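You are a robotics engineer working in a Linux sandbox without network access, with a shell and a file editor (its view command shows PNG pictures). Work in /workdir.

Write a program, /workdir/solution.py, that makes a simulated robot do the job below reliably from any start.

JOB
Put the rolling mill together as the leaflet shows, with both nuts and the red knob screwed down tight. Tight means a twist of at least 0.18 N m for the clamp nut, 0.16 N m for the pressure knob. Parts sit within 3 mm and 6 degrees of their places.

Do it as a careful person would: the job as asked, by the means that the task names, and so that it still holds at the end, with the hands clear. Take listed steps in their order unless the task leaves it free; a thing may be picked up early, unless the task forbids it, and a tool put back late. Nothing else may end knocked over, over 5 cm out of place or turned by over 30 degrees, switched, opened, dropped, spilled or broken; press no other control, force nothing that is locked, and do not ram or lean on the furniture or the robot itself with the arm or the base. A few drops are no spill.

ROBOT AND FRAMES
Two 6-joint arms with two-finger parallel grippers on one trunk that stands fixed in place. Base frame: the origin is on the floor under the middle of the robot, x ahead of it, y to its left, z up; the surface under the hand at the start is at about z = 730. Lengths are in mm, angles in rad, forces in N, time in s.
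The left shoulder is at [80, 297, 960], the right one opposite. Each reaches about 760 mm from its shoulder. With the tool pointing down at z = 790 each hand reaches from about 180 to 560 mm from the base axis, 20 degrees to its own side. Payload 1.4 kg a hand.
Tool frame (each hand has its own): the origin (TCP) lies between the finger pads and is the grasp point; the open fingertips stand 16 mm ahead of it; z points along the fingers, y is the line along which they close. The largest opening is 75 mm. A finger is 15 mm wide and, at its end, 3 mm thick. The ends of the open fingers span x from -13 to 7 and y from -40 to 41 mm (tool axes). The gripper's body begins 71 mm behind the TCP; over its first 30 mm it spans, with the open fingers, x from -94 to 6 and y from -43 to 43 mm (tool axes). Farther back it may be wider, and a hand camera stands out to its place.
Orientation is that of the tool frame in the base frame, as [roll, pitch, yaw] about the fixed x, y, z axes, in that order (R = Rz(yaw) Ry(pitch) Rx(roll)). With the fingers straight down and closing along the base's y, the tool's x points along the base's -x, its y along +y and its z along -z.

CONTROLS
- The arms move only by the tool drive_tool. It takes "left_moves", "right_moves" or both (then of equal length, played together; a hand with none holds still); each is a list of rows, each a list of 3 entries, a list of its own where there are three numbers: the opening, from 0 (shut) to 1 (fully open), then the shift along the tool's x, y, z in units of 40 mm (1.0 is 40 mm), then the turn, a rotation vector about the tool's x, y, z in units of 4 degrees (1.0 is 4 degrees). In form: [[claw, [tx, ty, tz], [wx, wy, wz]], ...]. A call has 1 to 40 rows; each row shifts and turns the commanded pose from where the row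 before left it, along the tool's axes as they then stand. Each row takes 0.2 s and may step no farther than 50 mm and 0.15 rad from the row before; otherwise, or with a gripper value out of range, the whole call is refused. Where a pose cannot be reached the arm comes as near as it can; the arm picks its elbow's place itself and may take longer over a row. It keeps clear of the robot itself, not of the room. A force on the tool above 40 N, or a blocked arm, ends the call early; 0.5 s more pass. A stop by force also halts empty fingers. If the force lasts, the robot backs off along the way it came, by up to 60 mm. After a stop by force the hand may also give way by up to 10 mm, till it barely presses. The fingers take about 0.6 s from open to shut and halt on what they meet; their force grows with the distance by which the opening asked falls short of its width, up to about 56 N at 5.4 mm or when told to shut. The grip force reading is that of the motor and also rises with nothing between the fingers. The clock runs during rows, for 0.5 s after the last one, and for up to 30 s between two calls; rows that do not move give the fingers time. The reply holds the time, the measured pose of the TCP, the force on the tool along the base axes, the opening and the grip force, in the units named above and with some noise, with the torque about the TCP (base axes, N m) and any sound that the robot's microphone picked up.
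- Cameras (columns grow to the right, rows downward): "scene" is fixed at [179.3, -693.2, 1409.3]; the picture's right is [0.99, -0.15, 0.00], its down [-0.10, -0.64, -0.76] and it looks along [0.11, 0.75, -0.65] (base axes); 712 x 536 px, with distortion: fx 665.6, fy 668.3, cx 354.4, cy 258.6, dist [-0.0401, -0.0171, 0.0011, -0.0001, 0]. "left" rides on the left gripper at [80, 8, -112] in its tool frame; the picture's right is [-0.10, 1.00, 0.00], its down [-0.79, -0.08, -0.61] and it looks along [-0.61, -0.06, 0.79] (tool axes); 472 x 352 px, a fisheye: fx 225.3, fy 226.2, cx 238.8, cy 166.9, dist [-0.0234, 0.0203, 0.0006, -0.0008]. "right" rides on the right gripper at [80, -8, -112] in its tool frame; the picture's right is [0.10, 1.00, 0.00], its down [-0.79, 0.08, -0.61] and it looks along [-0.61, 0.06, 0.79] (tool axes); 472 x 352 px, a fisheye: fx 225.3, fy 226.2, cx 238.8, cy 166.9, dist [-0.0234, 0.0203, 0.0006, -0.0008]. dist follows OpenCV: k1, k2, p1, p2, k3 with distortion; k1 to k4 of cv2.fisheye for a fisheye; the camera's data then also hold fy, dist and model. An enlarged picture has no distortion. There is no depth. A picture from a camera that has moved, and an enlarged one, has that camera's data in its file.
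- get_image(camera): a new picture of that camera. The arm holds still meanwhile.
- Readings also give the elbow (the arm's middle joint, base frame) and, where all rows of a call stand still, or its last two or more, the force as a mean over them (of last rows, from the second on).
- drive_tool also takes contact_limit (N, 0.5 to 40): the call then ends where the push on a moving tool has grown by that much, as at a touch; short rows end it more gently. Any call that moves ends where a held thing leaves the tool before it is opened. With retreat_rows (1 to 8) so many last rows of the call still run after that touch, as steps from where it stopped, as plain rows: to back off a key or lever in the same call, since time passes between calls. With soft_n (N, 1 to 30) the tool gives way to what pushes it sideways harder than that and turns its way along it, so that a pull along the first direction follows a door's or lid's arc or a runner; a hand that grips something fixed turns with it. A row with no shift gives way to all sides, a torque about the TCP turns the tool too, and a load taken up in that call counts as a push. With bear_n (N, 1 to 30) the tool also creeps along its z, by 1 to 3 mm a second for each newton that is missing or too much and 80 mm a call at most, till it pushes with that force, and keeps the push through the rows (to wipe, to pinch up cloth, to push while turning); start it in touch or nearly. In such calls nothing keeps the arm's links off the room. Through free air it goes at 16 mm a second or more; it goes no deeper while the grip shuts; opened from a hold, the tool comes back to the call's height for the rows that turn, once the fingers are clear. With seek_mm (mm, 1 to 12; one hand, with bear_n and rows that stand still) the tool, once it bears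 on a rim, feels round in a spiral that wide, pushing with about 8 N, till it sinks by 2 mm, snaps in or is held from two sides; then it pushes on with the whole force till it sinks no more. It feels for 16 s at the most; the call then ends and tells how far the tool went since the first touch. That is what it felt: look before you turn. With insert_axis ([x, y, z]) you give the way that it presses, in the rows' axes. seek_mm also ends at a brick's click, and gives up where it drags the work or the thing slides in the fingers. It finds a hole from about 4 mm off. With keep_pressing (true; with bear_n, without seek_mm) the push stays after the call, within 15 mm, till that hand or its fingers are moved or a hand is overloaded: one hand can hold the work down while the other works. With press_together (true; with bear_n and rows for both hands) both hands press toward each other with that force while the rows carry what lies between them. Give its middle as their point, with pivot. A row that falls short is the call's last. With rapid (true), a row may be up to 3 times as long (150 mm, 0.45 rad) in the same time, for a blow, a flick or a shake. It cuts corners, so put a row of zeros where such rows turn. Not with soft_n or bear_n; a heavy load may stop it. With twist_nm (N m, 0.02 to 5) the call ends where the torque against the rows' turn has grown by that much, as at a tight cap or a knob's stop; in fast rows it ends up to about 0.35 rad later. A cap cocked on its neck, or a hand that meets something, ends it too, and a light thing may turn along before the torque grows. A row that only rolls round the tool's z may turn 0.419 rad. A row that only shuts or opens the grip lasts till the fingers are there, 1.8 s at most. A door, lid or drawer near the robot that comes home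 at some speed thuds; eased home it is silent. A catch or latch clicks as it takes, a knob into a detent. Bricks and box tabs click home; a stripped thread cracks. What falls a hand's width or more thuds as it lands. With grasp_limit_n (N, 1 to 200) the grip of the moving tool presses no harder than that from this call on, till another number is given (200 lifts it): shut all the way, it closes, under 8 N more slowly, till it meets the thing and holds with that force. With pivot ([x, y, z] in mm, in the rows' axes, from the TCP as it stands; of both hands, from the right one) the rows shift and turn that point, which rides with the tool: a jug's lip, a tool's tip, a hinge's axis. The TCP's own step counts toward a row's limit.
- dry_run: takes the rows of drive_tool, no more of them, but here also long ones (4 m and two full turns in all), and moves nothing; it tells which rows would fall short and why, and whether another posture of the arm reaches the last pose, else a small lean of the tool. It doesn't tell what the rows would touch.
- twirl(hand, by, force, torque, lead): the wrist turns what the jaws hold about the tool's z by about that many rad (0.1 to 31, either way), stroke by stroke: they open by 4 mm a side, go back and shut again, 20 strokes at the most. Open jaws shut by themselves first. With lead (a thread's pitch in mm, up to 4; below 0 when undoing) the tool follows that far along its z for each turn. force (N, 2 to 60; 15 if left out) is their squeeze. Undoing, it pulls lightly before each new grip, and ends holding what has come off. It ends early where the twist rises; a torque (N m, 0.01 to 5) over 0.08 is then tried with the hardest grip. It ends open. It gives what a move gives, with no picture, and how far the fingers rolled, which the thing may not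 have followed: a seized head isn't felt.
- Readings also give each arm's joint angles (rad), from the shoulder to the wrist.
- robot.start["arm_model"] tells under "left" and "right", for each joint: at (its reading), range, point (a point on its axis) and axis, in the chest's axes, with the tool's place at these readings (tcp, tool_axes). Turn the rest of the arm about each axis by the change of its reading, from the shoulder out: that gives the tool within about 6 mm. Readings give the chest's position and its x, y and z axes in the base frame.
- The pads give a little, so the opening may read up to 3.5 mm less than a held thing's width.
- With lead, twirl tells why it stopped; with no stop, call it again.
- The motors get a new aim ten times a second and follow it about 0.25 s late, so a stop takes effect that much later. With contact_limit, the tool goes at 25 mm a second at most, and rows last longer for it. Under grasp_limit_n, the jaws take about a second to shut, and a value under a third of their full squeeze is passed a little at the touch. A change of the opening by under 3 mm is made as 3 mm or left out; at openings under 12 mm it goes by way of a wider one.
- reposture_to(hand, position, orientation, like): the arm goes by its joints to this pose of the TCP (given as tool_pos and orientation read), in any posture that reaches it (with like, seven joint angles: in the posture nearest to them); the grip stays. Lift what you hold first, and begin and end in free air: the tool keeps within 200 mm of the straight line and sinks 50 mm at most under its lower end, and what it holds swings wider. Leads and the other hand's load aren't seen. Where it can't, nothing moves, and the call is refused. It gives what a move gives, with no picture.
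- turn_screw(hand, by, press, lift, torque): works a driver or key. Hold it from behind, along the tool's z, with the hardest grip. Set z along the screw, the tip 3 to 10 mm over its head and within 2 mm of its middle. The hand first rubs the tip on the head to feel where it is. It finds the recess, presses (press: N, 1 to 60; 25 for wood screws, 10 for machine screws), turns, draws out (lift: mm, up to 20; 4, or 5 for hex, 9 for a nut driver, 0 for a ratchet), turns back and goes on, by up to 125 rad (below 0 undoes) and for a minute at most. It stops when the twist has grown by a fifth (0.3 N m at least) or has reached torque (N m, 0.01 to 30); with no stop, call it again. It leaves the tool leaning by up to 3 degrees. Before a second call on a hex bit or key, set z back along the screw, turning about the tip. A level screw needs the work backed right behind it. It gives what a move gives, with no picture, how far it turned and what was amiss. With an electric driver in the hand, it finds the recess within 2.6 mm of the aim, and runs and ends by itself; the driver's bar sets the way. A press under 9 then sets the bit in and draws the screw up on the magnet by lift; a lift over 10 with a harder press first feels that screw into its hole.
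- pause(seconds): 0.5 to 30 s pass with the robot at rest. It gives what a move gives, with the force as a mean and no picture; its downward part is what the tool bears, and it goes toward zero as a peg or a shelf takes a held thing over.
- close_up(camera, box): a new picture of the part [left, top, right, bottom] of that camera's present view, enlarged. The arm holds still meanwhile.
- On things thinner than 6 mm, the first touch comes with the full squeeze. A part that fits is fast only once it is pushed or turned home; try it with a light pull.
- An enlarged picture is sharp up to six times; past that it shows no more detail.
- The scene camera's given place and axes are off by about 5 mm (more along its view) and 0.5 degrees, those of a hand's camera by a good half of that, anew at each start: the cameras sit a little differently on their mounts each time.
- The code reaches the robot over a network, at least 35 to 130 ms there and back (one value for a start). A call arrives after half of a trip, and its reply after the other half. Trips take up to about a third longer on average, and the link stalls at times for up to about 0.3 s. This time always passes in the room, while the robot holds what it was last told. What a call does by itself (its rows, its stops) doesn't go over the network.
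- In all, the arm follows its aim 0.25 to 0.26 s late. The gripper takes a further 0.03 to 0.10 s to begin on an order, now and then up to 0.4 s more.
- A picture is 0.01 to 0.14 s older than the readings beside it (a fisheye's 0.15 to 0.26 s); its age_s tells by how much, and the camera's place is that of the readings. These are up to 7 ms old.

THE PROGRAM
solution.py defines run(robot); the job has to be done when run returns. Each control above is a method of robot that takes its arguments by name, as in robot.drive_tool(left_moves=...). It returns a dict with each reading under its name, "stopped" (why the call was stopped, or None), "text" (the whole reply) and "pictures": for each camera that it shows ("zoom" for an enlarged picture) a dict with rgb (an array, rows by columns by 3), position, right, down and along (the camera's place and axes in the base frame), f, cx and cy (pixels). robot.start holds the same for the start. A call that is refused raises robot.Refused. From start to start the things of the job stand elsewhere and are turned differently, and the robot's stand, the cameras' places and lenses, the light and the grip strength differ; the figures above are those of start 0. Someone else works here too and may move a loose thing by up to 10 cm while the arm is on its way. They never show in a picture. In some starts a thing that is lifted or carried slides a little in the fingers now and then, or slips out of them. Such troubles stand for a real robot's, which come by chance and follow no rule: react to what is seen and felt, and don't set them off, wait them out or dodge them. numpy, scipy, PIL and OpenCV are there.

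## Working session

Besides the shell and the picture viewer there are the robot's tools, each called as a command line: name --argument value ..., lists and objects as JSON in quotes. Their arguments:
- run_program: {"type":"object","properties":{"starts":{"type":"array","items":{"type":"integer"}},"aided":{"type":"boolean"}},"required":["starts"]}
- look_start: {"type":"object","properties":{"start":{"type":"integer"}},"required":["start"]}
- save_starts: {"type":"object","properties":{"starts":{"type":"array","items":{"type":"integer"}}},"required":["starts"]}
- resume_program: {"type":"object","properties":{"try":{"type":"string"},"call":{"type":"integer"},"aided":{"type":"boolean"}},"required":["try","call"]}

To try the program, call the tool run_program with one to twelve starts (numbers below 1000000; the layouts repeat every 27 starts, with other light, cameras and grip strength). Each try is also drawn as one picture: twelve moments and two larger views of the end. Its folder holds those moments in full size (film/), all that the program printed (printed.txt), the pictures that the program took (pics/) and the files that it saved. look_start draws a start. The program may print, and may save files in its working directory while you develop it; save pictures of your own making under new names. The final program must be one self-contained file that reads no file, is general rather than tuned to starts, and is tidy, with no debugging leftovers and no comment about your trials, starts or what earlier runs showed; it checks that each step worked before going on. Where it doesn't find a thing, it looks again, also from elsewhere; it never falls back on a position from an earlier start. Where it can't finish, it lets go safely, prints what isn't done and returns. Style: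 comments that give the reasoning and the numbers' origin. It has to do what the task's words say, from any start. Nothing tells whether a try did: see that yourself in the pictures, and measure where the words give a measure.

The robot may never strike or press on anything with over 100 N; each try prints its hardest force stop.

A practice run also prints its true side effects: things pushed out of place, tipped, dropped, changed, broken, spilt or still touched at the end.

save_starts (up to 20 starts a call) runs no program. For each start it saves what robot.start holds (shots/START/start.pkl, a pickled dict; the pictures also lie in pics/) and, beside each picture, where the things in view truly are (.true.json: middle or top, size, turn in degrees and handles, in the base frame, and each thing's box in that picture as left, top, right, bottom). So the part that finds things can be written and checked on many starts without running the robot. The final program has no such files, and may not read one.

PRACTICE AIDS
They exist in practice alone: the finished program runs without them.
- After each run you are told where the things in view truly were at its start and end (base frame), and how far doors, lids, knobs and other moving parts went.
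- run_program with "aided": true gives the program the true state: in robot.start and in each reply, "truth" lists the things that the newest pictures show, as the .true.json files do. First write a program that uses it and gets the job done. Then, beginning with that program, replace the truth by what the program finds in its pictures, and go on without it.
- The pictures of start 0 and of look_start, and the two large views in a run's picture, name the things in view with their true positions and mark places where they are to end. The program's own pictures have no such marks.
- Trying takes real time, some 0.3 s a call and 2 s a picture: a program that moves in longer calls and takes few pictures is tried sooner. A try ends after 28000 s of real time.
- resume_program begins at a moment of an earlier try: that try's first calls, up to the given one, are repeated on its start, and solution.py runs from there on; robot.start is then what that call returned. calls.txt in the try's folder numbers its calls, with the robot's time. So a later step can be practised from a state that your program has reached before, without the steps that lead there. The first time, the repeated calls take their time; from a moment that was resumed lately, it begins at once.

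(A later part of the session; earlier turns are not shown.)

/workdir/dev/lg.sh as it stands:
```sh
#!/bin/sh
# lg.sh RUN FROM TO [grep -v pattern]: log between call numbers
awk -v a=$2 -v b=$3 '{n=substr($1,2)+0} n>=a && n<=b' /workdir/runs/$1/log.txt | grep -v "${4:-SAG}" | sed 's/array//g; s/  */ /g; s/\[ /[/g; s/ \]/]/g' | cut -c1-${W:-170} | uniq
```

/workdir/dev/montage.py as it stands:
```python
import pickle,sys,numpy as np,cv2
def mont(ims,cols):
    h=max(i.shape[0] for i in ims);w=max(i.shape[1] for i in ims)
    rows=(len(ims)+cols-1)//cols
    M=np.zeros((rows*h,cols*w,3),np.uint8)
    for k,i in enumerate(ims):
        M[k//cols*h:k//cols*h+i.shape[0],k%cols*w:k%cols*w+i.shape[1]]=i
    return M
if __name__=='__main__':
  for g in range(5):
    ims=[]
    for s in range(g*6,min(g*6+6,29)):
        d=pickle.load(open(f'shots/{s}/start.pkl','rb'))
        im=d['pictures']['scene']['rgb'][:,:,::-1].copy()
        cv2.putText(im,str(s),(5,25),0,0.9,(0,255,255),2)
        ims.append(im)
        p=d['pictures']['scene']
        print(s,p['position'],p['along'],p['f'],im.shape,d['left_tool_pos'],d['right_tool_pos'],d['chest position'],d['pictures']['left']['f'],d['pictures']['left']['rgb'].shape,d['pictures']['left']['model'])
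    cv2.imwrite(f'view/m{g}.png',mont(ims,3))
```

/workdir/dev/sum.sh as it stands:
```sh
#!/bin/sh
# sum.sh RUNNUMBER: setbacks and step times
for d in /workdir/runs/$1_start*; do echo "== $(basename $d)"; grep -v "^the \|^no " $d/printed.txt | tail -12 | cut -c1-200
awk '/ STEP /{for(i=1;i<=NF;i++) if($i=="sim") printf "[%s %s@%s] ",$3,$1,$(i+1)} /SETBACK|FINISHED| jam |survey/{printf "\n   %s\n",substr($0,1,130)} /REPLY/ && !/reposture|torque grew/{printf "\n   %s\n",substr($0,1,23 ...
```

```bash
cd /workdir && cat src/f_find.py; dev/sum.sh 029
```

```text
# ----------------------------------------------------------------------------------------------
# Finding parts: edges that nothing known accounts for mark the places worth trying, every way of
# lying is tried there, and the poses that account for the most edge length win.
# ----------------------------------------------------------------------------------------------

FRAME = frame_shape()
HERE = np.eye(4)
FIXTURES = Shape(MAT.pieces + FRAME.pieces, MAT.lines + FRAME.lines, step=4)
# The share of a wrongly placed outline that finds some edge all the same.
CHANCE = 0.35
# A guess gains 1 for each mm of edge that it explains, and this for each square mm of its colour.
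AREA_WORTH = 0.1
Guess = collections.namedtuple('Guess', 'kind T match gain')


def ground_level(point):
    return 0.0 if (point[:2] > MAT.low[:2]).all() and (point[:2] < MAT.high[:2]).all() else TABLE_Z


def grounded(shape, T):
    """A pose that was seen to float or sink by a few mm, put on the mat or the table."""
    lowest = apply(T, shape.hull)[:, 2].min()
    return shifted(T, ((0 if lowest > TABLE_Z / 2 else TABLE_Z) - lowest) * Z) if lowest < 4 else T


def register(view):
    """Corrects a view's pose, good to about 3 mm as it comes, by the mat and the frame where it shows them."""
    if edge_match(FIXTURES, HERE, view)[1] > 300:
        T = slide_into_place(FIXTURES, HERE, view, 7, rolls=(-1, 0, 1))[0]
        T = fit(FIXTURES, T, [view], stiffness(3, 0.5), (3, 1.5), expected=HERE, limit=800)[0]
        if edge_match(FIXTURES, T, view)[0] > 0.4:
            view.move(inv(T))


def silhouette(view, pieces, T=HERE, grow=0):
    mask = np.zeros(view.size[::-1], np.uint8)
    for piece in pieces:
        points = apply(T, piece)
        points = points[(points - view.T[:3, 3]) @ view.T[:3, 2] > 5]
        if len(points):
            cv2.fillConvexPoly(mask, cv2.convexHull((8 * view.project(points)).round().astype(np.int32)), 1, shift=3)
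    return grown(mask, grow)


def grown(mask, pixels):
    disc = cv2.getStructuringElement(cv2.MORPH_ELLIPSE, (2 * round(abs(pixels)) + 1,) * 2)
    return (cv2.dilate if pixels > 0 else cv2.erode)(mask.astype(np.uint8), disc) > 0


def weigh_pixels(view, known):
    """Maps, one for each colour of part, from 1 (such a part is here) to -1 (none is), 0 where it cannot be told.

    Bare ground is a wide smooth stretch with the tint of the table or the mat.  Tints are logs of
    red over green and green over blue; the limits come from pictures of the parts and the ground."""
    x, y, _ = np.moveaxis(view.on_level(np.stack(np.meshgrid(*map(np.arange, view.size)), -1), TABLE_Z), -1, 0)
    scale = view.scale(view.on_level(view.size / 2, 0))
    usable = (x > TABLE.low[0] + 8) & (x < 400) & (y > TABLE.low[1] + 8) & (y < TABLE.high[1] - 40)
    for shape, T in view.blockers + known:
        usable &= ~silhouette(view, shape.pieces, T, 2 + scale)
    red, green, blue = np.moveaxis(np.log(cv2.GaussianBlur(view.rgb.astype(np.float32), (0, 0), 1.2) + 8), -1, 0)
    on_mat, frame = silhouette(view, MAT.pieces[:1]), silhouette(view, FRAME.pieces, grow=2 * scale)
    tones = np.array([red - green, green - blue, green])
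    as_table = tones - on_mat * np.float32([0.16, 0.05, -0.6])[:, None, None]
    plain = usable & ~frame & (abs(as_table[0] - 0.1) < 0.15) & (abs(as_table[1] - 0.17) < 0.15)
    usual = np.median(as_table[:, plain], 1) if plain.sum() > 2000 else np.array([0.1, 0.17, 5.1])
    warm, yellow, bright = tones - usual[:, None, None]
    tinted = dict(red=warm > 0.5, yellow=(yellow > 0.28) & (warm <= 0.5), green=(warm < -0.17) & (yellow > warm + 0.08))
    cloth = grown((yellow < -0.3) & (warm < -0.1), 1.5 * scale)
    unlike = as_table - usual[:, None, None]
    odd = (np.hypot(unlike[0], 0.7 * unlike[1]) > 0.11) & (on_mat | (red < math.log(250)))
    smooth = (np.sqrt(cv2.blur(sum(g * g for g in view.slopes).mean(2), (3, 3))) < 0.016) & ~odd
    _, labels, stats, _ = cv2.connectedComponentsWithStats(smooth.astype(np.uint8), connectivity=4)
    ground = grown(smooth & (stats[labels, cv2.CC_STAT_AREA] > (42 * scale) ** 2), 2) & ~odd
    ground |= cloth | frame & tinted['green']
    # Shadows, steel that mirrors the ground, and whatever is seen at the nests or the mat's rim are doubtful.
    rim = grown(on_mat, 3 * scale) & ~grown(on_mat, -3 * scale)
    nests = silhouette(view, MAT.pieces[1:] + [MAT.lines[0][0]], grow=2 * scale)
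    tinted['yellow'] &= ~nests | (yellow > 0.45)
    grey = np.where(nests | rim | frame, 0.1, np.where(odd & (unlike[0] < 0), 1, 0.4))
    # Brass shines white in places, and most of the knob is steel.
    shares = dict(grey=1, dark=np.where(bright < -0.68, 1.4, 0.6), red=1, yellow=0.3, green=0)
    view.evidence = dict(usable=usable, head=tinted['red'] & usable)
    for colour, share in shares.items():
        chance = grey * share
        for other, mask in tinted.items():
            chance = np.where(mask, 1 if other == colour else -0.3 if other == 'yellow' else -1, chance)
        view.evidence[colour] = np.where(ground, -1, chance) * usable
    view.evidence = {name: image.astype(np.float32) for name, image in view.evidence.items()}


def look_up(view, image, points):
    pixel = view.project(points).astype(np.float32)
    return cv2.remap(image, pixel, None, cv2.INTER_NEAREST)


def likely_places(views, colour):
    """Places on the table, at least 15 mm apart, where the views show something of a colour."""
    grid = np.stack(np.meshgrid(np.arange(-200, 400, 4.0), np.arange(-540, 560, 4.0), [10], indexing='ij'), -1)[:, :, 0]
    total = count = 0
    for view in views:
        shown = view.evidence['head' if colour == 'red' else colour]
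        blurred = cv2.GaussianBlur(np.maximum(shown, 0), (0, 0), 5 * view.scale(view.on_level(view.size / 2, 0)))
        total, count = total + look_up(view, blurred, grid), count + look_up(view, view.evidence['usable'], grid)
    density, places = total / np.maximum(count, 1), []
    while density.max() > (0.24 if colour == 'grey' else 0.35):
        places.append(grid[np.unravel_index(density.argmax(), density.shape)])
        density[norm(grid - places[-1], axis=2) < 15] = 0
    return places


def best_lies(kind, place, view, reach, lies=None, count=3):
    """Tries every way of lying within reach (mm) of a place: the best poses, each with its gain."""
    eye, scale = view.T[:3, 3], view.scale(place)
    cell = max(2, round(1.6 * scale))
    n = math.ceil(reach * scale / cell)
    pad = n + math.ceil(2 * kind.shape.radius * scale / cell) + 2
    corner = np.round(view.project(place) / cell).astype(int) - pad
    areas = view.evidence[kind.colour][::cell, ::cell]
    whole = np.concatenate([direction_maps(view, cell)[:, :len(areas), :areas.shape[1]] - CHANCE - 0.1, areas[None]])
    maps = np.zeros((len(whole), 2 * pad + 1, 2 * pad + 1), np.float32)
    (u0, v0), (u1, v1) = np.maximum(corner, 0), np.minimum(corner + 2 * pad + 1, areas.shape[::-1])
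    maps[:, v0 - corner[1]:v1 - corner[1], u0 - corner[0]:u1 - corner[0]] = whole[:, v0:v1, u0:u1]
    windows = np.lib.stride_tricks.sliding_window_view(maps, (2 * n + 1, 2 * n + 1), (1, 2))
    results = []
    for lie in kind.lies if lies is None else lies:
        T = shifted(lie, [*(place - lie[:3, :3] @ kind.shape.middle)[:2], ground_level(place)])
        points, length, area = kind.shape.sketch(unit(eye - T[:3, 3]) @ T[:3, :3])
        pixel, ahead, inner = np.split(view.project(apply(T, points)), 3)
        way = ahead - pixel
        k = np.round(np.arctan2(way[:, 0], -way[:, 1]) * DIRECTIONS / np.pi).astype(int) % DIRECTIONS
        u, v = np.clip(np.round(np.array([pixel, inner]) / cell).astype(int) - corner - n, 0, 2 * (pad - n)).T
        gain = length * windows[k, v[:, 0], u[:, 0]].mean(0) + area * AREA_WORTH * windows[-1, v[:, 1], u[:, 1]].mean(0)
        i, j = np.unravel_index(gain.argmax(), gain.shape)
        results.append((gain[i, j], T, (np.array([j, i]) - n) * cell))
    best = []
    for gain, T, step in sorted(results, key=lambda r: -r[0])[:count]:
        centre = apply(T, kind.shape.middle)
        best.append((gain, shifted(T, view.on_level(view.project(centre) + step, centre[2]) - centre)))
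    return best


def coverage(view, shape, T):
    """Share of a shape that a view shows."""
    return view.shows(apply(T, shape.skin[::len(shape.skin) // 30])).mean()


def judge(kind, T, views):
    """How well a pose explains views that may each be a few mm off."""
    rows = []
    for view in views:
        own = (slide_into_place(kind.shape, T, view, 4) or [T])[0]
        own = fit(kind.shape, own, [view], stiffness(2, 1), (1.5, 1), limit=120)[0]
        match, length = edge_match(kind.shape, own, view, 0.6)
        area = view.evidence[kind.colour][silhouette(view, kind.shape.pieces, own)].sum() / view.scale(T[:3, 3]) ** 2
        rows.append((match, length + 1e-6, (match - CHANCE) * length + area * AREA_WORTH, coverage(view, kind.shape, own)))
    match, length, gain, shown = np.array(rows).T
    return Guess(kind, T, np.average(match, weights=length), gain.sum() / np.maximum(shown, 0.5).sum())


def search(views, kinds, known, wanted=lambda place: True):
    """Poses of loose parts of these kinds (each listed as often as it may occur) among known things."""
    for view in views:
        weigh_pixels(view, known)
    places = {colour: list(filter(wanted, likely_places(views, colour))) for colour in {kind.colour for kind in kinds}}
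    guesses = []
    for kind in dict.fromkeys(kinds):
        reach, tried, rough, taken = 10 + 0.4 * kind.shape.radius, [], [], []
        for place in places[kind.colour]:
            if all(norm(place - other) > 0.8 * reach for other in tried):
                tried.append(place)
                ring = lathe([(kind.shape.radius, 10)], at=place, sides=12)
                ranked = sorted(views, key=lambda v: norm(v.project(place) - v.size / 2) / 2000 - v.shows(ring).mean())
                for view in ranked[:2]:
                    if view.shows(place[None])[0]:
                        rough += [(*found, view) for found in best_lies(kind, place, view, reach)]
        for gain, T, source in sorted(rough, key=lambda r: -r[0]):
            if len(taken) == min(8, 2 * len(views)) + 6 * kinds.count(kind) or gain < -20:
                break
            if all(max(np.divide(kind.gap(T, other), (6, 25))) > 1 for other in taken):
                taken.append(T)
                shares = np.array([coverage(view, kind.shape, T) for view in views])
                good = [views[k] for k in np.argsort(-shares)[:3] if shares[k] >= 0.6 * shares.max()]
                T = fit(kind.shape, T, [source], stiffness([8, 8, 3], 12), (3, 2, 1.2), limit=120)[0]
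                both = fit(kind.shape, T, good, stiffness(8, 15), (4, 3, 2), limit=120)[0]
                guesses.append(max((judge(kind, U, good) for U in (T, both)), key=lambda guess: guess.gain))
    return winners([guess for guess in guesses if guess.match > 0.4 and guess.gain > 25], kinds)


def winners(guesses, kinds):
    """The best guesses that neither overlap nor outnumber the parts that there are."""
    found = []
    for guess in sorted(guesses, key=lambda guess: -guess.gain):
        spare = kinds.count(guess.kind) > sum(other.kind is guess.kind for other in found)
        if spare and all(overlap(guess, other) < 0.45 for other in found):
            found.append(guess)
    return found


def merge(kind, T, views):
    """Fits each view by itself and averages them, allowing 1.2 mm and 0.4 degrees for the view's own pose."""
    for reaches in ((3, 2, 1), (1.5, 0.7)):
        total, pull = 0, 0
        for view in views:
            own = (slide_into_place(kind.shape, T, view, 5) or [T])[0]
            own, information = fit(kind.shape, own, [view], stiffness(6, 10), reaches, limit=250)
            information = np.linalg.inv(np.linalg.inv(information) + np.linalg.inv(stiffness(1.2, 0.4)))
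            total, pull = total + information, pull + information @ offset(own, T)
        T = nudged(T, np.linalg.solve(total, pull))
    return T


def refine(guess, views):
    """A part may lean on the mat's rim or on a nest: tries leaning poses near a guess, and keeps the best."""
    kind, centre = guess.kind, apply(guess.T, guess.kind.shape.middle)
    leans = [rot_z(way) @ rot_x(lean) @ rot_z(turn - way) @ guess.T[:3, :3]
             for lean in (12, 25) for way in range(0, 360, 45) for turn in (-8, 0, 8)]
    tries = [T for view in views for _, T in best_lies(kind, centre, view, 9, [kind.resting(R) for R in leans], 2)]
    return max((judge(kind, merge(kind, T, views), views) for T in [guess.T] + tries), key=lambda guess: guess.gain)


def overlap(a, b):
    """How much of the smaller of two parts the other covers from above.  Unlike colours are not mixed up."""
    if {a.kind.colour, b.kind.colour} == {'yellow', 'green'}:
        return 0.0
    outlines = [cv2.convexHull(apply(p.T, p.kind.shape.hull)[:, :2].astype(np.float32)) for p in (a, b)]
    return cv2.intersectConvexConvex(*outlines)[0] / min(map(cv2.contourArea, outlines))


def follow_up(view, shape, T, prior, reach, tries=()):
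    """Fits a shape that is within reach (mm) of where it is expected: its pose, match and edge length in sight."""
    starts = [T, *tries] + [U for start in (T, *tries) for U in slide_into_place(shape, start, view, reach, count=2)]
    fits = [fit(shape, U, [view], prior, (2.5, 1.5, 0.8), expected=T, limit=150)[0] for U in starts]
    fits = [U for k, U in enumerate(fits) if all(max(gap(U, other)) > 0.3 for other in fits[:k])]
    match, length = np.array([edge_match(shape, U, view, 0.4, once=True) for U in fits]).T
    gain = (match - CHANCE) * length / (length.max() + 1) - [0.004 * offset(U, T) @ prior @ offset(U, T) for U in fits]
    best = fits[gain.argmax()]
    best = fit(shape, best, [view], prior, (0.8, 0.5), expected=T, limit=600)[0]
    return best, *edge_match(shape, best, view, 0.4)


def find_leaflet(views):
    """The card stands behind the mat: bare table just outside its foot and sides, none just inside."""
    up = np.array([0.5, 0, 0.866])
    inside = np.array([6 * up + y * Y for y in np.linspace(-200, 200, 30)]
                      + [h * up + s * 205 * Y for h in range(10, 80, 10) for s in BOTH])
    outside = np.where(abs(inside[:, 1:2]) > 202, inside * [0, 1.07, 0] - 5 * X, inside * Y - 7 * X)
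    feet = np.array([(x, y, TABLE_Z) for x in range(170, 350, 4) for y in range(-120, 120, 4)])
    for view in views:
        weigh_pixels(view, [])
    best = (-np.inf, None)
    for yaw in range(-24, 25, 2):
        score = 0
        for view in views:
            bare = np.where(view.evidence['green'] == -1, 1, -view.evidence['usable']).astype(np.float32)
            for sign, points in ((-1, inside), (1, outside)):
                score = score + sign * look_up(view, bare, feet[:, None] + points @ rot_z(yaw).T).sum(1)
        best = max(best, (score.max(), pose(rot_z(yaw), feet[score.argmax()])), key=lambda b: b[0])
    return fit(LEAFLET, best[1], views, stiffness([4, 4, 0.1], [0.01, 0.01, 1]), (4, 2))[0]
== 029_start1
FAILED 4
   c88 survey 16 missing [] 89 355
[-1 c88@220] [0 c88@220] [1 c125@330] [2 c182@465] [3 c228@575] [4 c268@658] 
   c278 SETBACK the tall bearing block is not where it was
   c289 SETBACK the tall bearing block is not where it was
   c300 SETBACK the tall bearing block is not where it was
   c311 SETBACK the tall bearing block is not where it was
   c322 SETBACK the tall bearing block is not where it was
   c333 SETBACK the tall bearing block is not where it was
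   c344 SETBACK the tall bearing block is not where it was
   c355 SETBACK the tall bearing block is not where it was
   c357 FINISHED 899.40 1279.22
== 029_start12
final [True, True, True]
   c87 survey 16 missing [] 88 352
[-1 c87@214] [0 c87@214] 
   c101 REPLY drive_tool stopped in row 7 (left hand): the held thing left the tool; the commanded pose is now the measured one ['stopped in row 7 (left hand): the held thing left the tool; the commanded pose is now the measured one'
   c101 SETBACK the left arm was stopped: stopped in row 7 (left hand): the held thing left the tool; the commanded pose is now the m
[1 c142@367] [2 c181@445] [3 c225@557] [4 c266@655] 
   c280 SETBACK the hand did not get round the tall bearing block
[5 c323@798] [6 c370@905] [7 c407@995] [8 c452@1110] [9 c508@1275] 
   c554 jam [ 0.5  1.2  6.3  0.6  0.4 -0.1]
   c569 jam [ 0.8 -0.5  6.2  0.5 -0.  -0.3]
   c578 jam [ 1.5  0.2  7.3  0.1 -0.6 -0.4]
   c593 jam [ 3.5  0.4  7.   0.  -0.4 -0.4]
   c621 SETBACK the gear guard does not sit in its place
   c632 SETBACK the hand did not get round the gear guard
   c644 SETBACK the fingers did not close squarely on the gear guard
   c690 survey 16 missing [] 50 2783
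   c756 jam [ 3.2  4.1  6.7  1.3 -1.2  0.2]
[10 c771@1930] [11 c814@2029] [12 c853@2118] [13 c889@2192] 
   c896 REPLY drive_tool None ["left hand out of reach, approached as far as the arm can: row 34 (row 34: the arm would meet the robot's body; short by 4.0 mm and 0.0 rad)"]
   c896 SETBACK the left arm was stopped: out of reach
[14 c1013@2511] [15 c1111@2762] 
   c1191 SETBACK the hand did not get round the pressure knob
[16 c1248@3087] 
   c1264 FINISHED 3129.50 5531.04
== 029_start18
final [True, True, True]
   c85 survey 15 missing ['steel gear'] 88 343
[-1 c85@205] [0 c113@311] [1 c157@416] 
   c172 REPLY drive_tool stopped in row 8 (left hand): the held thing left the tool; the commanded pose is now the measured one ['stopped in row 8 (left hand): the held thing left the tool; the commanded pose is now the measured one'
   c172 SETBACK the left arm was stopped: stopped in row 8 (left hand): the held thing left the tool; the commanded pose is now the m
   c185 SETBACK the short bearing block is not where it was
[2 c272@749] [3 c341@933] [4 c378@1006] [5 c434@1145] 
   c465 jam [ 1.2 -1.2  2.7 -0.3 -0.5 -0.1]
[6 c477@1238] [7 c521@1334] [8 c579@1492] [9 c702@1820] [10 c761@1936] [11 c794@2001] [12 c853@2150] [13 c885@2208] [14 c1049@2577] [15 c1156@2830] [16 c1282@3099] 
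   c1295 FINISHED 3135.10 5087.06
== 029_start7
final [True, True, True]
   c86 survey 16 missing [] 89 354
[-1 c86@213] [0 c112@330] [1 c156@428] 
   c165 SETBACK the right arm cannot follow a straight line there
[2 c216@611] [3 c265@735] [4 c306@833] 
   c333 jam [-0.   0.5 59.9  0.2 -1.   0.3]
   c342 jam [-0.  -0.8 59.8  0.2 -0.7  0.2]
[5 c360@968] 
   c366 SETBACK the dimpled roller is not where it was
[6 c419@1114] [7 c460@1206] [8 c501@1310] 
   c509 SETBACK the right arm cannot follow a straight line there
[9 c564@1479] [10 c631@1643] [11 c677@1747] [12 c713@1826] [13 c753@1907] [14 c871@2184] [15 c977@2462] [16 c1094@2743] 
   c1108 FINISHED 2782.40 4947.72
```

```bash
cd /workdir && dev/lg.sh 029_start12 508 622 'SAG\|inspect' | head -110
```

```text
c508 fit #211 0.86 396.66 [0.4 -0.7 0.4 0. -0. -0.1]
c508 measure 0.86 396.66 [0.3 -0.1 0.2 0. 0. -0.1] -0.63
c508 STEP 9 gear guard real 1983 cpu 295 sim 1275 {'drive_tool': 1323, 'close_up': 237, 'reposture_to': 2}
c513 found [114. -98. 51.] 76.63 [('gear guard', ([113., -100., 51.]), ([0., -0., 1.]))] 1997
c513 route gear guard r tilt45 x[-0.7 -0.1 -0.7] w52+22 s0 @[107. -101. 45.] > r tilt45 x[0. -0.7 -0.7] w52+16 s0 @[0. -78. 57.]
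c516 fit #214 0.91 385.92 [1.7 2.3 -0.8 0.4 0.1 0.5]
c518 fit #215 0.95 383.31 [0.9 -0.8 -0. 0.1 -0. -0.]
c518 near [1.7 1.8 2.2]
c520 fit #216 0.98 258.62 [-0.3 0. 0.5 -0.1 0.2 0.]
c520 near [2.3 2.4 1.7]
c522 fit #217 0.97 252.25 [-0.1 0.4 0.9 0. -0. 0.]
c522 near [1.4 0.9 1.1]
c523 width 51.10 51.80
c526 fit #218 0.89 252.15 [-0.4 0.3 0.1 0.3 0. 0.2]
c528 fit #219 0.91 245.22 [-0.2 0.7 -0.2 -1.3 -0.3 -0.5]
c529 bearing #220 0.63 547.55 [-2.3 2.5 -2.4 -0.4 -0. 0.2]
c532 fit #221 0.93 242.45 [0.1 -0.1 0.1 0. -0. -0.5]
c533 bearing #222 0.64 423.74 [0.9 0.3 1. 0.6 -0. 0.]
c533 lined up [0.4 0.9 3. -0.6 -0.5 -0.7] [-0.2 -0. -2.2 -1.4 1.6 -0.2]
c535 fit #223 0.92 245.10 [-0.1 0. -0. 0.1 -0. 0.4]
c536 bearing #224 0.67 421.89 [-0.4 0. -0.1 -0.2 -0.1 0.1]
c536 lined up [1. -0.5 1.6 0.3 -0.3 0.1] [0.1 1.7 -3.2 -0.8 2.7 0.2]
c538 fit #225 0.92 245.43 [0.1 -0. 0.1 -0.3 -0. -0.3]
c539 bearing #226 0.73 365.64 [1. -1.2 -0.2 -0.2 -0. -0.2]
c539 lined up [-1.6 0.6 0.4 0.1 0. -0.1] [0.4 2.5 -4.5 -0.2 1.5 0.1]
c541 fit #227 0.92 242.60 [-0. -0. 0. 0.1 -0. -0.]
c542 bearing #228 0.74 360.66 [0.1 -0. -0.1 0.1 -0. -0.]
c542 lined up [0. 0.3 0.7 0.1 -0.1 0.] [0.3 3. -5.3 1.1 1.6 0.6]
c543 advance 17.00 [-2.1 1.1 1.2 0.4 0.1 0.4]
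c544 advance 33.66 [-1. 2.2 2.7 0.5 -0.1 0.5]
c546 fit #229 0.92 245.20 [-0.1 0.2 -0.2 0.1 0.1 0.4]
c547 bearing #230 0.59 748.08 [-0.2 -0.5 0.7 -0.2 0.3 -0.1]
c547 lined up [0.4 1.5 1.4 0.9 -0.4 0.6] [0.5 3.6 -4.5 1.2 -0.5 0.2]
c549 fit #231 0.92 242.49 [-0. 0. 0. -0.1 -0. -0.]
c550 bearing #232 0.64 693.79 [0.3 -0.1 -0.6 -0.6 -0.2 -0.2]
c550 lined up [0.3 0.6 0.5 0.8 0.1 0.2] [0.4 2.8 -3.2 1.4 -1.4 0.4]
c551 advance 14.39 [-0.2 1.5 6.1 0.6 0.1 0.3]
c553 advance 14.39 [0.6 0.7 5.9 0.4 0.2 -0.2]
c554 advance 14.39 [0.4 1.3 6.3 0.6 0.4 -0.1]
c554 jam [0.5 1.2 6.3 0.6 0.4 -0.1]
c557 fit #233 0.85 255.77 [0.3 -0.9 0.2 -2.2 -0.5 -0.4]
c558 bearing #234 0.66 638.01 [-0.1 0.7 0.3 0.2 -0. 0.2]
c558 lined up [-2. -2.2 -5.2 -2.5 -0.1 -0.5] [0.1 -3.3 -7.1 4.6 -3.5 -0.5]
c560 fit #235 0.92 245.47 [-0.3 1. -0.2 1.9 0.5 0.5]
c561 bearing #236 0.65 687.12 [0.7 -1. 0.2 -0.2 0. -0.2]
c561 lined up [0.6 0.6 -2.5 1.7 0.4 0.3] [0.5 -4.9 -5.9 4.1 -1.3 -0.9]
c563 fit #237 0.92 245.31 [0. -0.2 0. 0.2 -0. -0.1]
c564 bearing #238 0.64 684.91 [0. 0.5 -0.4 -0.1 -0. 0.]
c564 lined up [-1.1 -0.4 -1.2 0.4 0.4 -0.] [0.6 -5.9 -5.8 3.4 -3. -0.8]
c565 advance 12.70 [0. 0.6 6.2 0.3 0.1 0.]
c567 advance 12.70 [3.9 0.9 7.5 0.5 -1.1 -0.1]
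c569 advance 12.70 [0.8 -0.5 6.2 0.5 -0. -0.3]
c569 jam [0.8 -0.5 6.2 0.5 -0. -0.3]
c572 fit #239 0.91 245.55 [-0. 0. 0. -0.2 -0. -0.]
c573 bearing #240 0.63 666.16 [0.1 -0.1 0.1 0.2 -0. 0.]
c573 lined up [-0.7 -0.1 -1.5 -0.5 0.2 -0.2] [0.8 -6.9 -6. 3.4 -3.3 -0.7]
c574 advance 12.53 [1.6 0.6 6.5 -0.1 -0.3 -0.2]
c576 advance 12.53 [2.3 1.5 7.3 0.5 -0.6 0.]
c578 advance 12.53 [2.2 1.5 7.3 0.1 -0.6 -0.4]
c578 jam [1.5 0.2 7.3 0.1 -0.6 -0.4]
c581 fit #241 0.92 245.52 [-0. 0.1 -0. 0. 0. -0.]
c582 bearing #242 0.63 753.75 [-0.1 -0.2 1. 0.4 0.1 0.]
c582 lined up [1.2 1.3 0.7 -0.5 -0.5 -0.3] [0.5 -6.4 -5.5 3.4 -1.6 -0.4]
c584 fit #243 0.93 245.38 [0. -0.1 -0. 0.1 0. 0.]
c585 bearing #244 0.65 741.08 [0.3 -0.4 -0.8 -0.5 -0.1 -0.1]
c585 lined up [2.5 -0.5 0.9 0.3 -0.4 -0.1] [0.6 -6.7 -3.6 2.6 1.5 -1.1]
c587 fit #245 0.91 245.24 [-0. 0.1 -0. 0.1 0. 0.1]
c588 bearing #246 0.62 704.26 [-0.6 0.6 -0.1 -0.2 0.1 0.]
c588 lined up [0.5 -0.2 -0. 0.5 -0.2 0.1] [0.3 -6.3 -5. 5.1 1. -0.6]
c589 advance 13.93 [1. 1.2 7. 0.6 -0.3 0.2]
c591 advance 13.93 [0.3 0.3 7.1 0.2 -0. -0.1]
c593 advance 13.93 [2.8 -0.9 7. 0. -0.4 -0.4]
c593 jam [3.5 0.4 7. 0. -0.4 -0.4]
c596 fit #247 0.91 256.89 [-0.1 -0.1 -3.1 -0.2 0. 0.6]
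c597 bearing #248 0.64 639.59 [0.6 0.2 0.2 0.3 -0. 0.]
c597 lined up [-2.1 -1.2 -5.6 -0.8 0.4 0.4] [0.3 -6.7 -6.8 5. 2.1 -0.2]
c599 fit #249 0.87 270.59 [-0.1 0.1 -6.2 0.1 -0.1 0.1]
c600 bearing #250 0.66 679.80 [-1.3 0.5 -0.3 -0.2 -0. 0.]
c600 lined up [0.7 -0.6 -6.1 0.1 0. -0.] [-0.2 -6.8 -5.5 2.4 3.2 -0.3]
c601 advance 7.90 [1.4 0.9 6. 0.4 -0.5 0.]
c603 advance 7.90 [2.7 0.2 4.5 0.4 -0.4 -0.3]
c604 advance 7.90 [2.2 1.7 -0.7 0.5 -0.6 -0.]
c605 fit #251 0.86 197.80 [0. -0. 0. -0.4 0.1 0.]
c606 bearing #252 0.66 691.26 [1. -1.2 -0.6 -0.1 0. -0.1]
c606 end [2.6 2.1 -0. 0.1 -0.6 0.]
c610 bearing #253 0.44 917.06 [0.6 0.7 1.6 0.7 0.1 0.3]
c611 fit #254 0.69 354.84 [1. 11. 7.2 0. -0. -0.5]
c611 measure 0.69 354.84 [1.4 1.2 9.9 0. -0. -0.5] 10.14
c613 bearing #255 0.59 1124.98 [-0.1 2.5 1.2 0.4 0.1 -0.1]
c614 fit #256 0.62 316.57 [-2.7 16.1 1.1 1.4 -0.3 1.5]
c614 measure 0.62 316.57 [-4.4 3.3 13.1 1.4 -0.3 1.5] 17.60
c616 bearing #257 0.58 868.99 [0.6 2.9 1.5 0.3 -0.3 -0.3]
c617 fit #258 0.42 285.38 [-11.8 0.2 -3.4 1.2 2.5 -0.4]
c617 measure 0.42 285.38 [-11. -1.9 2.7 1.2 2.5 -0.4] 6.52
c620 bearing #259 0.64 949.74 [0.3 -0.2 -0.1 0.1 -0.5 -0.1]
c621 fit #260 0.43 316.86 [8.7 1.8 6.5 0. -2.4 -0.]
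c621 measure 0.43 316.86 [1.5 1.7 13.3 0. -2.4 -0.] 9.90
c621 SETBACK the gear guard does not sit in its place
c621 route gear guard r tilt46 x[0. -0.7 -0.7] w52+22 s0 @[-4. -94. 72.] > r tilt45 x[0. -0.7 -0.7] w52+16 s0 @[0. -97. 60.]
```

```bash
cd /workdir && dev/lg.sh 029_start7 564 631 'SAG\|inspect' | head -60; dev/lg.sh 029_start18 702 761 'SAG\|inspect\|bearing' | head -50
```

```text
c564 fit #234 0.84 396.41 [0.8 -1.7 0.4 -0.1 -0. -0.2]
c564 measure 0.84 396.41 [0.7 -1. 0.1 -0.1 0. -0.2] -0.72
c564 STEP 9 gear guard real 2455 cpu 415 sim 1479 {'drive_tool': 1630, 'close_up': 280}
c568 found [203. -350. 42.] 76.63 [('gear guard', ([201., -352., 42.]), ([-0., 0., -1.]))] 2467
c568 route gear guard r tilt61 x[-0.5 0.1 -0.9] w52+22 s0 @[180. -347. 54.] > r tilt30 x[-0.4 0.8 0.5] w52+22 s0 @[-114. -90. 35.]
c570 fit #237 0.93 334.07 [1.1 2.3 -0.7 0.7 -0.1 0.8]
c572 fit #238 0.91 335.48 [0.8 -1.7 0.6 -0. 0. -0.1]
c572 near [0.3 1.7 1.1]
c574 fit #239 0.91 339.31 [-0.4 -0.1 0.3 0.3 1.6 0.2]
c574 near [3.5 1.4 0.7]
c576 fit #240 0.93 337.63 [0.3 0.4 0.9 -0. -0.2 0.2]
c576 near [0.6 0.3 0.9]
c577 width 51.10 51.80
c580 fit #241 0.93 305.15 [-0.1 0.2 0.2 0.3 1.1 -0.3]
c584 fit #242 0.95 300.22 [0.1 0. 0.3 -0.5 0.2 0.2]
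c584 lined up [0.9 1.3 1.8 -0.2 0. 0.4] [-0.1 -0.9 -3.1 19. -37.3 -17.6]
c585 advance 9.87 [-1.4 -1. -0.5 -0.1 0.2 -0.5]
c589 fit #243 0.95 335.02 [0.3 -1. -0.3 0.2 -0.6 -0.6]
c589 route gear guard r tilt15 x[0.5 -0.8 0.3] w52+22 s0 @[-136. -52. 30.] > r tilt75 x[0. -0.3 -1.] w52+16 s0 @[-0. -88. 96.]
c592 fit #244 0.96 352.85 [-3.2 -2.6 -0.8 -2. 0.8 0.4]
c594 fit #245 0.96 351.04 [1.7 -1.2 -0.2 -0. -0.1 -0.3]
c594 near [0.8 2.8 0.8]
c596 fit #246 0.97 352.16 [-0.1 0.3 -0.1 0.2 -0.1 0.]
c596 near [0.6 0.8 0.9]
c597 width 51.50 51.80
c600 fit #247 0.96 331.52 [-0.5 0.9 0.9 0.3 -0.2 0.8]
c603 fit #248 0.94 331.57 [-0. 0.1 -0.1 -0.2 0.2 0.5]
c604 bearing #249 0.65 621.03 [-2.5 1.3 -1.5 -0.3 0.1 0.5]
c607 fit #250 0.93 342.78 [0. 0. 0. -0.3 0.1 -0.]
c608 bearing #251 0.58 469.34 [1.2 -0.2 -0.1 -0.5 -0.3 -0.1]
c608 lined up [-1.1 -0.4 0.9 0.1 0.5 -0.] [0.1 -0.1 -4.2 0.3 0.2 1.7]
c610 fit #252 0.94 336.06 [0. -0. -0. 0.2 0. -0.3]
c611 bearing #253 0.58 525.47 [1.1 -1.1 -0.2 -0.3 0.1 -0.2]
c611 lined up [0.8 1.6 1.3 0.7 -0.7 0.1] [0.2 -0.1 -2.6 0.5 -0.8 0.]
c613 fit #254 0.93 333.87 [-0.1 0. 0. 0.1 -0. 0.3]
c614 bearing #255 0.61 457.38 [-0.1 0.7 0.4 0.2 -0.1 0.1]
c614 lined up [-0.5 -0.1 -1.1 -0.2 0.1 0.3] [0.5 -1.2 -2.5 0.9 -1.9 -0.3]
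c615 advance 17.00 [-0.9 1.1 2. -0.3 0.1 0.2]
c616 advance 33.97 [-0.1 0.9 2.1 -0. 0.3 0.2]
c618 fit #256 0.93 338.30 [-0. 0. -0. -0.1 0.1 0.1]
c619 bearing #257 0.59 683.74 [0.3 0.5 0.2 0.4 -0.2 0.]
c619 lined up [-0.6 -0.2 0.8 -0.8 0.4 -0.1] [0.4 0.6 -2.9 -1.4 -0.9 0.1]
c620 advance 15.05 [-0.7 -0.7 6.4 0.5 0.6 0.3]
c622 advance 15.05 [0.2 -0. 6.5 0.6 0.4 -0.1]
c624 advance 15.05 [1.3 -1.7 0.5 -0.1 0.2 -0.4]
c625 fit #258 0.98 253.67 [-0. -0.8 -0.7 1. 0.1 -0.3]
c626 bearing #259 0.68 655.65 [1. -1.3 -0.4 -0.1 0.2 -0.]
c626 end [-0. -1.2 -0.1 0.9 0. -0.7]
c630 bearing #260 0.73 623.65 [-0.7 0.1 0.9 0. 0.1 -0.1]
c631 fit #261 0.96 266.00 [0.2 -0.9 -0.4 0.3 -0. -0.5]
c631 measure 0.96 266.00 [0.1 -0.1 -0.4 0.3 -0. -0.5] -0.82
c631 STEP 10 hand wheel real 2758 cpu 433 sim 1643 {'drive_tool': 1888, 'close_up': 307}
c702 fit #281 0.82 328.18 [-0.2 -1.7 0.3 0.4 -0. -0.4]
c702 measure 0.82 328.18 [-0.2 -1.6 0.3 0.4 0. -0.4] -0.11
c702 STEP 9 gear guard real 2742 cpu 573 sim 1820 {'drive_tool': 1750, 'close_up': 282, 'reposture_to': 1}
c706 found [62. -406. 7.] 76.63 [('gear guard', ([60., -409., 6.]), ([-0., -1., -0.]))] 2754
c706 route gear guard r tilt45 x[0.3 0.6 0.7] w52+22 s0 @[61. -407. 31.] > r tilt45 x[0. -0.7 -0.7] w52+16 s0 @[0. -97. 60.]
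c708 fit #284 0.93 373.91 [-1.1 2.4 -1.6 1.2 -1. -0.2]
c710 fit #285 0.89 376.15 [0.7 2.3 -1.1 -0.4 1.2 0.4]
c710 near [1. 0.6 1.1]
c712 fit #286 0.94 256.33 [-0.4 -1.2 0.9 0.1 -0.9 -0.3]
c712 near [2.6 1. 1.6]
c714 fit #287 0.93 256.30 [-0. -2. 1.3 -0. -0.1 -0.2]
c714 near [0.9 0. 2.]
c715 width 51.30 51.80
c718 fit #288 0.95 216.48 [0.6 0.5 -0.9 1.4 0.3 0.1]
c721 fit #289 0.93 215.16 [0.2 -1.1 0.1 2.2 0.3 0.3]
c725 fit #291 0.93 217.74 [0. -0.3 0.2 0.2 -0. -0.2]
c726 lined up [0.2 -3.2 1. 0.4 -0.4 -0.2] [0.8 -1.3 -2.7 0. -1. -0.2]
c728 fit #293 0.89 231.87 [0.3 -0.2 -3.3 -0.4 0. -1.4]
c729 lined up [3.1 0.2 0.4 -0.1 -0.4 -1.5] [1.6 -0.7 -1.7 0.2 -2.2 -0.7]
c731 fit #295 0.95 215.01 [-0.3 0.3 3.2 0.4 0. 1.4]
c732 lined up [-1.8 3.4 0.2 -0.1 -0. 1.6] [0.6 -0.9 -2.1 0.7 -0.3 -0.7]
c734 fit #297 0.93 219.22 [-0. -1. 0.2 1.5 -0.1 -0.4]
c735 lined up [-2.2 1.4 -2.8 1.5 0.3 -0.1] [-0.9 -8.1 1.4 -2.4 -2.4 -1.]
c736 advance 17.00 [1.9 0.7 3.4 0.3 -0.3 -0.4]
c737 advance 32.52 [0.3 0.4 3.8 0.1 -0.3 -0.1]
c739 fit #299 0.92 218.17 [-0. 1.2 -0.2 -2.1 0.2 0.7]
c740 lined up [2.4 -0.8 3. -2.7 0.2 0.2] [-0.6 -0.8 -0.8 -2.3 -0.6 -0.3]
c742 fit #301 0.91 221.39 [0.1 0.1 -2.9 -1.1 -0.4 -1.7]
c743 lined up [-0.9 -0.4 -6.1 -1.7 0.2 -1.5] [-0.6 -2. -2.2 -1.4 1.1 0.2]
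c745 fit #303 0.95 217.93 [-0.1 -0.2 2.9 1.4 0.4 1.7]
c746 lined up [0.4 0.8 2.8 2.3 -0.9 1.7] [-0.7 -2.5 -1.3 -0. 1.6 -0.2]
c748 fit #305 0.89 231.86 [-0. -0. -5.6 -0.2 -0. 0.]
c749 lined up [-0.6 -0.2 -6.6 0.2 -0.1 -0.1] [-0.2 -2.8 -3. 2.4 -0.1 0.4]
c750 advance 7.39 [-1.9 -0.3 2.2 0. 0.4 0.]
c751 fit #307 0.87 216.25 [-0. -1.5 5.9 2.5 -0. -0.1]
c752 end [-1.7 -2.8 9.2 2.4 0.6 -0.2]
c754 fit #309 0.92 215.41 [0. 1.4 3.1 -2.2 0.1 0.2]
c755 end [-0.6 -1.3 8.1 0.9 0.2 0.2]
c761 fit #312 0.96 306.14 [0.5 0.2 0.3 -0.7 -0.1 -0.]
c761 measure 0.96 306.14 [0.5 0.1 0.3 -0.7 -0.1 -0.] 0.19
c761 STEP 10 hand wheel real 2919 cpu 584 sim 1936 {'drive_tool': 1893, 'close_up': 305, 'reposture_to': 1}
c761 route hand wheel l tilt30 x[0.2 -0.8 0.5] w71+4 s0 @[120. 288. 21.] > l tilt60 x[0. 0.5 -0.9] w71+4 s0 @[0. 79. 51.]
```

```bash
cd /workdir && for d in runs/0[12]*_start*; do if grep -q "STEP 9" $d/log.txt 2>/dev/null; then echo "== $d"; awk '/STEP 9/{p=1} /STEP 10/{p=0} p' $d/log.txt | grep "advance\|jam\|measure\| end" | sed 's/  */ /g' | cut -c1-90 | tail -12; fi; done; cat dev/v.py; cat dev/lib.py
```

```text
== runs/020_start1
c115 advance 17.00 [ 1.6 1.2 2.2 0.1 -0.1 -0.3]
c116 advance 34.63 [-0.1 0.6 1.2 0.2 -0.1 -0. ]
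c129 advance 12.11 [ 0. 0.4 0.2 -0.2 -0.1 0.2]
c131 end [ 0.2 0.5 0.6 -0.6 -0.4 0.2]
c171 advance 21.39 [-0.5 -1.8 -0.5 -0.1 -0.1 -0.1]
c173 end [ 0.1 0.7 1.2 0.7 -0. 0.6]
c207 advance 17.00 [ 0.2 -0.3 0.9 0. -0. 0. ]
c208 advance 32.20 [ 0.3 -0.2 1.4 0. -0.2 0. ]
c210 end [ 0.4 0. 1.5 -0.2 -0.1 -0.1]
== runs/020_start2
c114 advance 17.00 [-1.4 0.9 -0.3 -0.2 0.2 -0.3]
c115 advance 34.44 [-2. -0.1 -0.6 0.1 0.4 -0.2]
c122 advance 13.32 [-1. -0.3 0.2 -0.2 0.2 0. ]
c124 end [-0.7 -0.3 0.9 -0.3 0. 0.1]
c162 advance 22.26 [ 0.2 0.2 0.3 0.1 0. -0.1]
c164 end [0.1 0.4 2. 0.5 0.2 0.6]
c194 advance 17.00 [ 0.3 0.1 -1.5 0. 0.1 -0.1]
c195 advance 29.57 [-0.3 0.7 0.5 0.1 -0. -0. ]
c197 end [ 0. 0.3 1. -0. -0.5 0.7]
== runs/020_start20
c169 advance 21.40 [-0. 0. 4.4 0.2 -0.4 -0.1]
c170 advance 21.40 [ 0.3 0. 4.1 0.2 -0.6 0. ]
c171 advance 21.40 [ 0.6 0.4 2.8 0.5 -0.8 0.2]
c173 jam [ 0.1 0.3 4.4 0.4 -0.6 0. ]
c184 advance 22.16 [ 0.1 -0.1 5.2 0.2 -0.1 0.1]
c185 advance 22.16 [ 0.9 1. 4. 0.3 -0.7 0.1]
c186 advance 22.16 [ 0.8 0.9 2.2 0.3 -1.1 0.2]
c188 end [-0.2 0.2 3.9 0.4 -0.8 -0.2]
c218 advance 17.00 [-0.3 0. 4. 0.4 -0.3 -0. ]
c219 advance 34.79 [-0.1 1.2 4.2 0.4 -0.4 0. ]
c220 advance 34.79 [ 0.6 0.9 0.6 0.3 -0.3 -0. ]
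c222 end [-0.1 1.1 -0.2 0.1 -0.3 0.3]
== runs/020_start21
c115 advance 17.00 [-0.4 0.8 0.3 0.2 0.1 -0.2]
c116 advance 35.17 [-2.4 1.3 0.6 0.2 0.2 -0.1]
c129 advance 13.69 [ 0.3 0.9 6.9 0.3 -0. -0.1]
c131 advance 13.69 [ 0.7 -0.5 0.5 -0.4 -0.2 -0.5]
c133 end [-0.3 0.8 0.9 -0.7 -0.2 -0.4]
c167 advance 22.85 [-0.6 -1. 1.2 -0.4 0.1 -0. ]
c169 end [ 0.2 0.6 3. 0.2 -0.1 0.4]
c203 advance 17.00 [-0.7 0.4 4. 0.1 -0.2 0.1]
c204 advance 33.74 [-0.7 0.1 0.3 -0.1 -0. 0. ]
c206 end [-0.5 0.6 0.3 -0.3 0.1 0.1]
== runs/024_start0
c580 advance 17.00 [ 1.1 1.1 2.6 0.4 -0.3 -0.1]
c581 advance 33.82 [ 0. 0.6 2.9 -0.1 -0.1 -0.2]
c591 advance 15.53 [-0.6 1.2 0.8 0.3 -0.1 0.2]
c593 end [ 0.3 0.6 2.2 0.2 -0.2 0.1]
c598 measure 0.92 316.06 [ 0.6 0.2 0.4 0.8 0.1 -0.2] 1.29
c601 measure 0.93 386.89 [ 0.2 0.2 0. 0.9 -0.5 0.5] 1.42
c604 measure 0.88 329.89 [ 0.4 0.9 -1.7 -0. -0.1 0.3] 0.65
== runs/024_start21
c539 advance 17.00 [ 1.4 -0. 0.2 0.1 0.2 -0.2]
c540 advance 32.55 [-0.4 0.8 -0.4 0.1 0.2 -0.1]
c544 advance 14.68 [-0.9 -1.2 4.9 -0.4 -0.4 0.1]
c545 advance 14.68 [-0.5 -0.9 3. -0.6 -0.4 0. ]
c546 advance 14.68 [-0.6 -1.1 -1.4 -0.7 -0.3 -0. ]
c548 end [ 0.2 -1.2 -1.2 -0.7 -0.5 -0.1]
c553 measure 0.91 83.89 [-0.4 0.2 -1.2 -0.3 1.2 0.8] -0.76
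c556 measure 0.88 312.69 [ 0.5 -0.1 -0.5 0.2 0.1 0.4] 0.84
c559 measure 0.93 365.85 [ 0.5 -0.2 -0.3 0.1 -0. 0.5] 0.43
== runs/024_start3
c504 advance 17.00 [ 0.2 1.5 -0.3 0.1 0.2 -0.1]
c505 advance 33.31 [-0.6 0.8 -0.5 0.2 0. -0. ]
c509 advance 15.30 [ 0.2 0.3 2.6 -0.1 -0.3 0.1]
c510 advance 15.30 [-0.7 0.3 -0.3 0. -0.2 0. ]
c512 end [-0.7 0.1 -0.1 -0. -0.3 -0.1]
c517 measure 0.98 88.42 [-0.4 0. -1.5 0.1 0.2 0.3] 0.02
c520 measure 0.90 348.90 [-0.9 -0.8 -1.6 0.2 -0.5 -0.3] -3.58
c523 measure 0.95 417.08 [-0.2 0.2 -0.1 0.3 -0.3 -0.2] 0.57
== runs/025_start5
c622 advance 8.56 [-1.7 -0.6 -0.6 -0.3 0.3 0.3]
c654 advance 17.00 [ 1.2 0.1 1.3 0.1 -0. -0.1]
c655 advance 33.88 [ 0.5 0.5 0.1 0.1 -0. -0. ]
c665 advance 13.15 [-0.9 -0.8 6.4 -0.2 0.1 -0. ]
c667 advance 13.15 [ 1.4 -0.3 0.8 0. -0.2 -0.1]
c669 end [ 0.3 1.5 1.6 0. 0.1 -0.2]
c674 measure 0.92 141.71 [ 0.2 0.6 -2.4 1.3 -0.2 -0.6] -2.01
== runs/029_start12
c711 advance 8.49 [ 0.7 -0.2 -1.3 -0.2 0.1 0. ]
c739 advance 17.00 [-0.8 -0.2 1.7 -0. -0. -0.4]
c740 advance 35.45 [-1.2 1.2 0.5 0.2 0.2 -0.1]
c753 advance 8.69 [-1.4 -0.7 7.2 0. -0.2 -0. ]
c755 advance 8.69 [ 2.6 0.1 5.9 0.6 -0.8 0.2]
c756 advance 8.69 [ 2.4 3.1 6.2 1.3 -1.2 0.2]
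c756 jam [ 3.2 4.1 6.7 1.3 -1.2 0.2]
c761 advance 19.03 [ 1.7 2.2 5.6 0.8 -0.4 -0.2]
c762 advance 19.03 [ 2.6 2.6 6.2 1. -0.8 -0. ]
c764 advance 19.03 [ 1.3 -0.9 -0.4 0.1 -0.1 0.1]
c766 end [-0.1 -0.1 -0.4 -0.6 -0.4 -0.9]
c771 measure 0.96 298.05 [-0.5 -0. -0.9 0.6 0.1 -0.4] -0.01
== runs/029_start18
c736 advance 17.00 [ 1.9 0.7 3.4 0.3 -0.3 -0.4]
c737 advance 32.52 [ 0.3 0.4 3.8 0.1 -0.3 -0.1]
c750 advance 7.39 [-1.9 -0.3 2.2 0. 0.4 0. ]
c752 end [-1.7 -2.8 9.2 2.4 0.6 -0.2]
c755 end [-0.6 -1.3 8.1 0.9 0.2 0.2]
c761 measure 0.96 306.14 [ 0.5 0.1 0.3 -0.7 -0.1 -0. ] 0.19
== runs/029_start7
c585 advance 9.87 [-1.4 -1. -0.5 -0.1 0.2 -0.5]
c615 advance 17.00 [-0.9 1.1 2. -0.3 0.1 0.2]
c616 advance 33.97 [-0.1 0.9 2.1 -0. 0.3 0.2]
c620 advance 15.05 [-0.7 -0.7 6.4 0.5 0.6 0.3]
c622 advance 15.05 [ 0.2 -0. 6.5 0.6 0.4 -0.1]
c624 advance 15.05 [ 1.3 -1.7 0.5 -0.1 0.2 -0.4]
c626 end [-0. -1.2 -0.1 0.9 0. -0.7]
c631 measure 0.96 266.00 [ 0.1 -0.1 -0.4 0.3 -0. -0.5] -0.82
import sys,cv2
sys.path.insert(0,'/workdir/dev')
from montage import mont
run=sys.argv[1];ims=[cv2.imread(f'/workdir/runs/{run}/v/{n}.jpg') for n in sys.argv[2:]]
cv2.imwrite('/workdir/view/a.png',mont(ims,min(3,len(ims))))
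import sys,pickle,time,glob,json
sys.path.insert(0,'/workdir/dev')
import base as B
from montage import mont
for _f in sorted(glob.glob('/workdir/src/*.py')): exec(compile(open(_f).read(),_f,'exec'))
np.set_printoptions(precision=2,suppress=True,linewidth=170)
def draw(view,items,k=1,col=(255,0,255),blockers=False):
    im=cv2.resize(view.rgb[:,:,::-1],None,fx=k,fy=k,interpolation=cv2.INTER_CUBIC)
    keep=view.blockers
    if not blockers: view.blockers=[]
    for it in items:
        px=view.edges(it[0],it[1],3000)[2]
        for (u,v) in (px+.5)*k-.5: cv2.circle(im,(int(u*16),int(v*16)),8,it[2] if len(it)>2 else col,-1,cv2.LINE_AA,4)
    view.blockers=keep
    return im
def label(im,t): cv2.putText(im,str(t),(3,14),0,.5,(0,255,255),1);return im
def out(ims,cols,name='a'): cv2.imwrite(f'/workdir/view/{name}.png',mont(ims,cols))
def unpack(d):
    v=View(dict(rgb=cv2.imdecode(d['png'],1),f=d['f'],cx=d['centre'][0],cy=d['centre'][1]),d['T'])
    v.blockers=list(zip([GRIPPER_BODY,FINGERS[-1],FINGERS[1]],d['blockers']));v.arm=d['arm'];return v
def survey(s,run='01[45]'):
    S=pickle.load(open(glob.glob(f'/workdir/runs/{run}_start{s}/survey.pkl')[-1],'rb'));return [unpack(d) for d in S['views']]
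KN={k.name:k for k in KIT}
SH={k.name:k.shape for k in KIT};SH.update({'FRAME':FRAME,'body':GRIPPER_BODY,'f-1':FINGERS[-1],'f1':FINGERS[1],'LEAFLET':LEAFLET,'FIXTURES':FIXTURES})
def vload(run,n):
    d=pickle.load(open(f'/workdir/runs/{run}/v/{n}.pkl','rb'))
    v=View(dict(rgb=cv2.imdecode(d['png'],1),f=d['f'],cx=d['centre'][0],cy=d['centre'][1]),d['T'])
    v.blockers=[(SH[n],T) for n,T in d['blockers'] if n in SH];return v,d['items']
def inspections(run):
    L=open(f'/workdir/runs/{run}/log.txt').read().split('\n');ns=[]
    for l in L:
        w=l.split()
        if len(w)>2 and w[1]=='inspect': ns.append(int(w[2][1:]))
        elif len(w)>2 and w[1]=='found':
            spot=np.array(l.split('[')[1].split(']')[0].split(),float);r=float(l.split(']')[1].split()[0]);yield ns,spot,r;ns=[]
```

```bash
cd /workdir && python dev/v.py 029_start12 231 232 245 247 249 251
```

```text
(no output)
```

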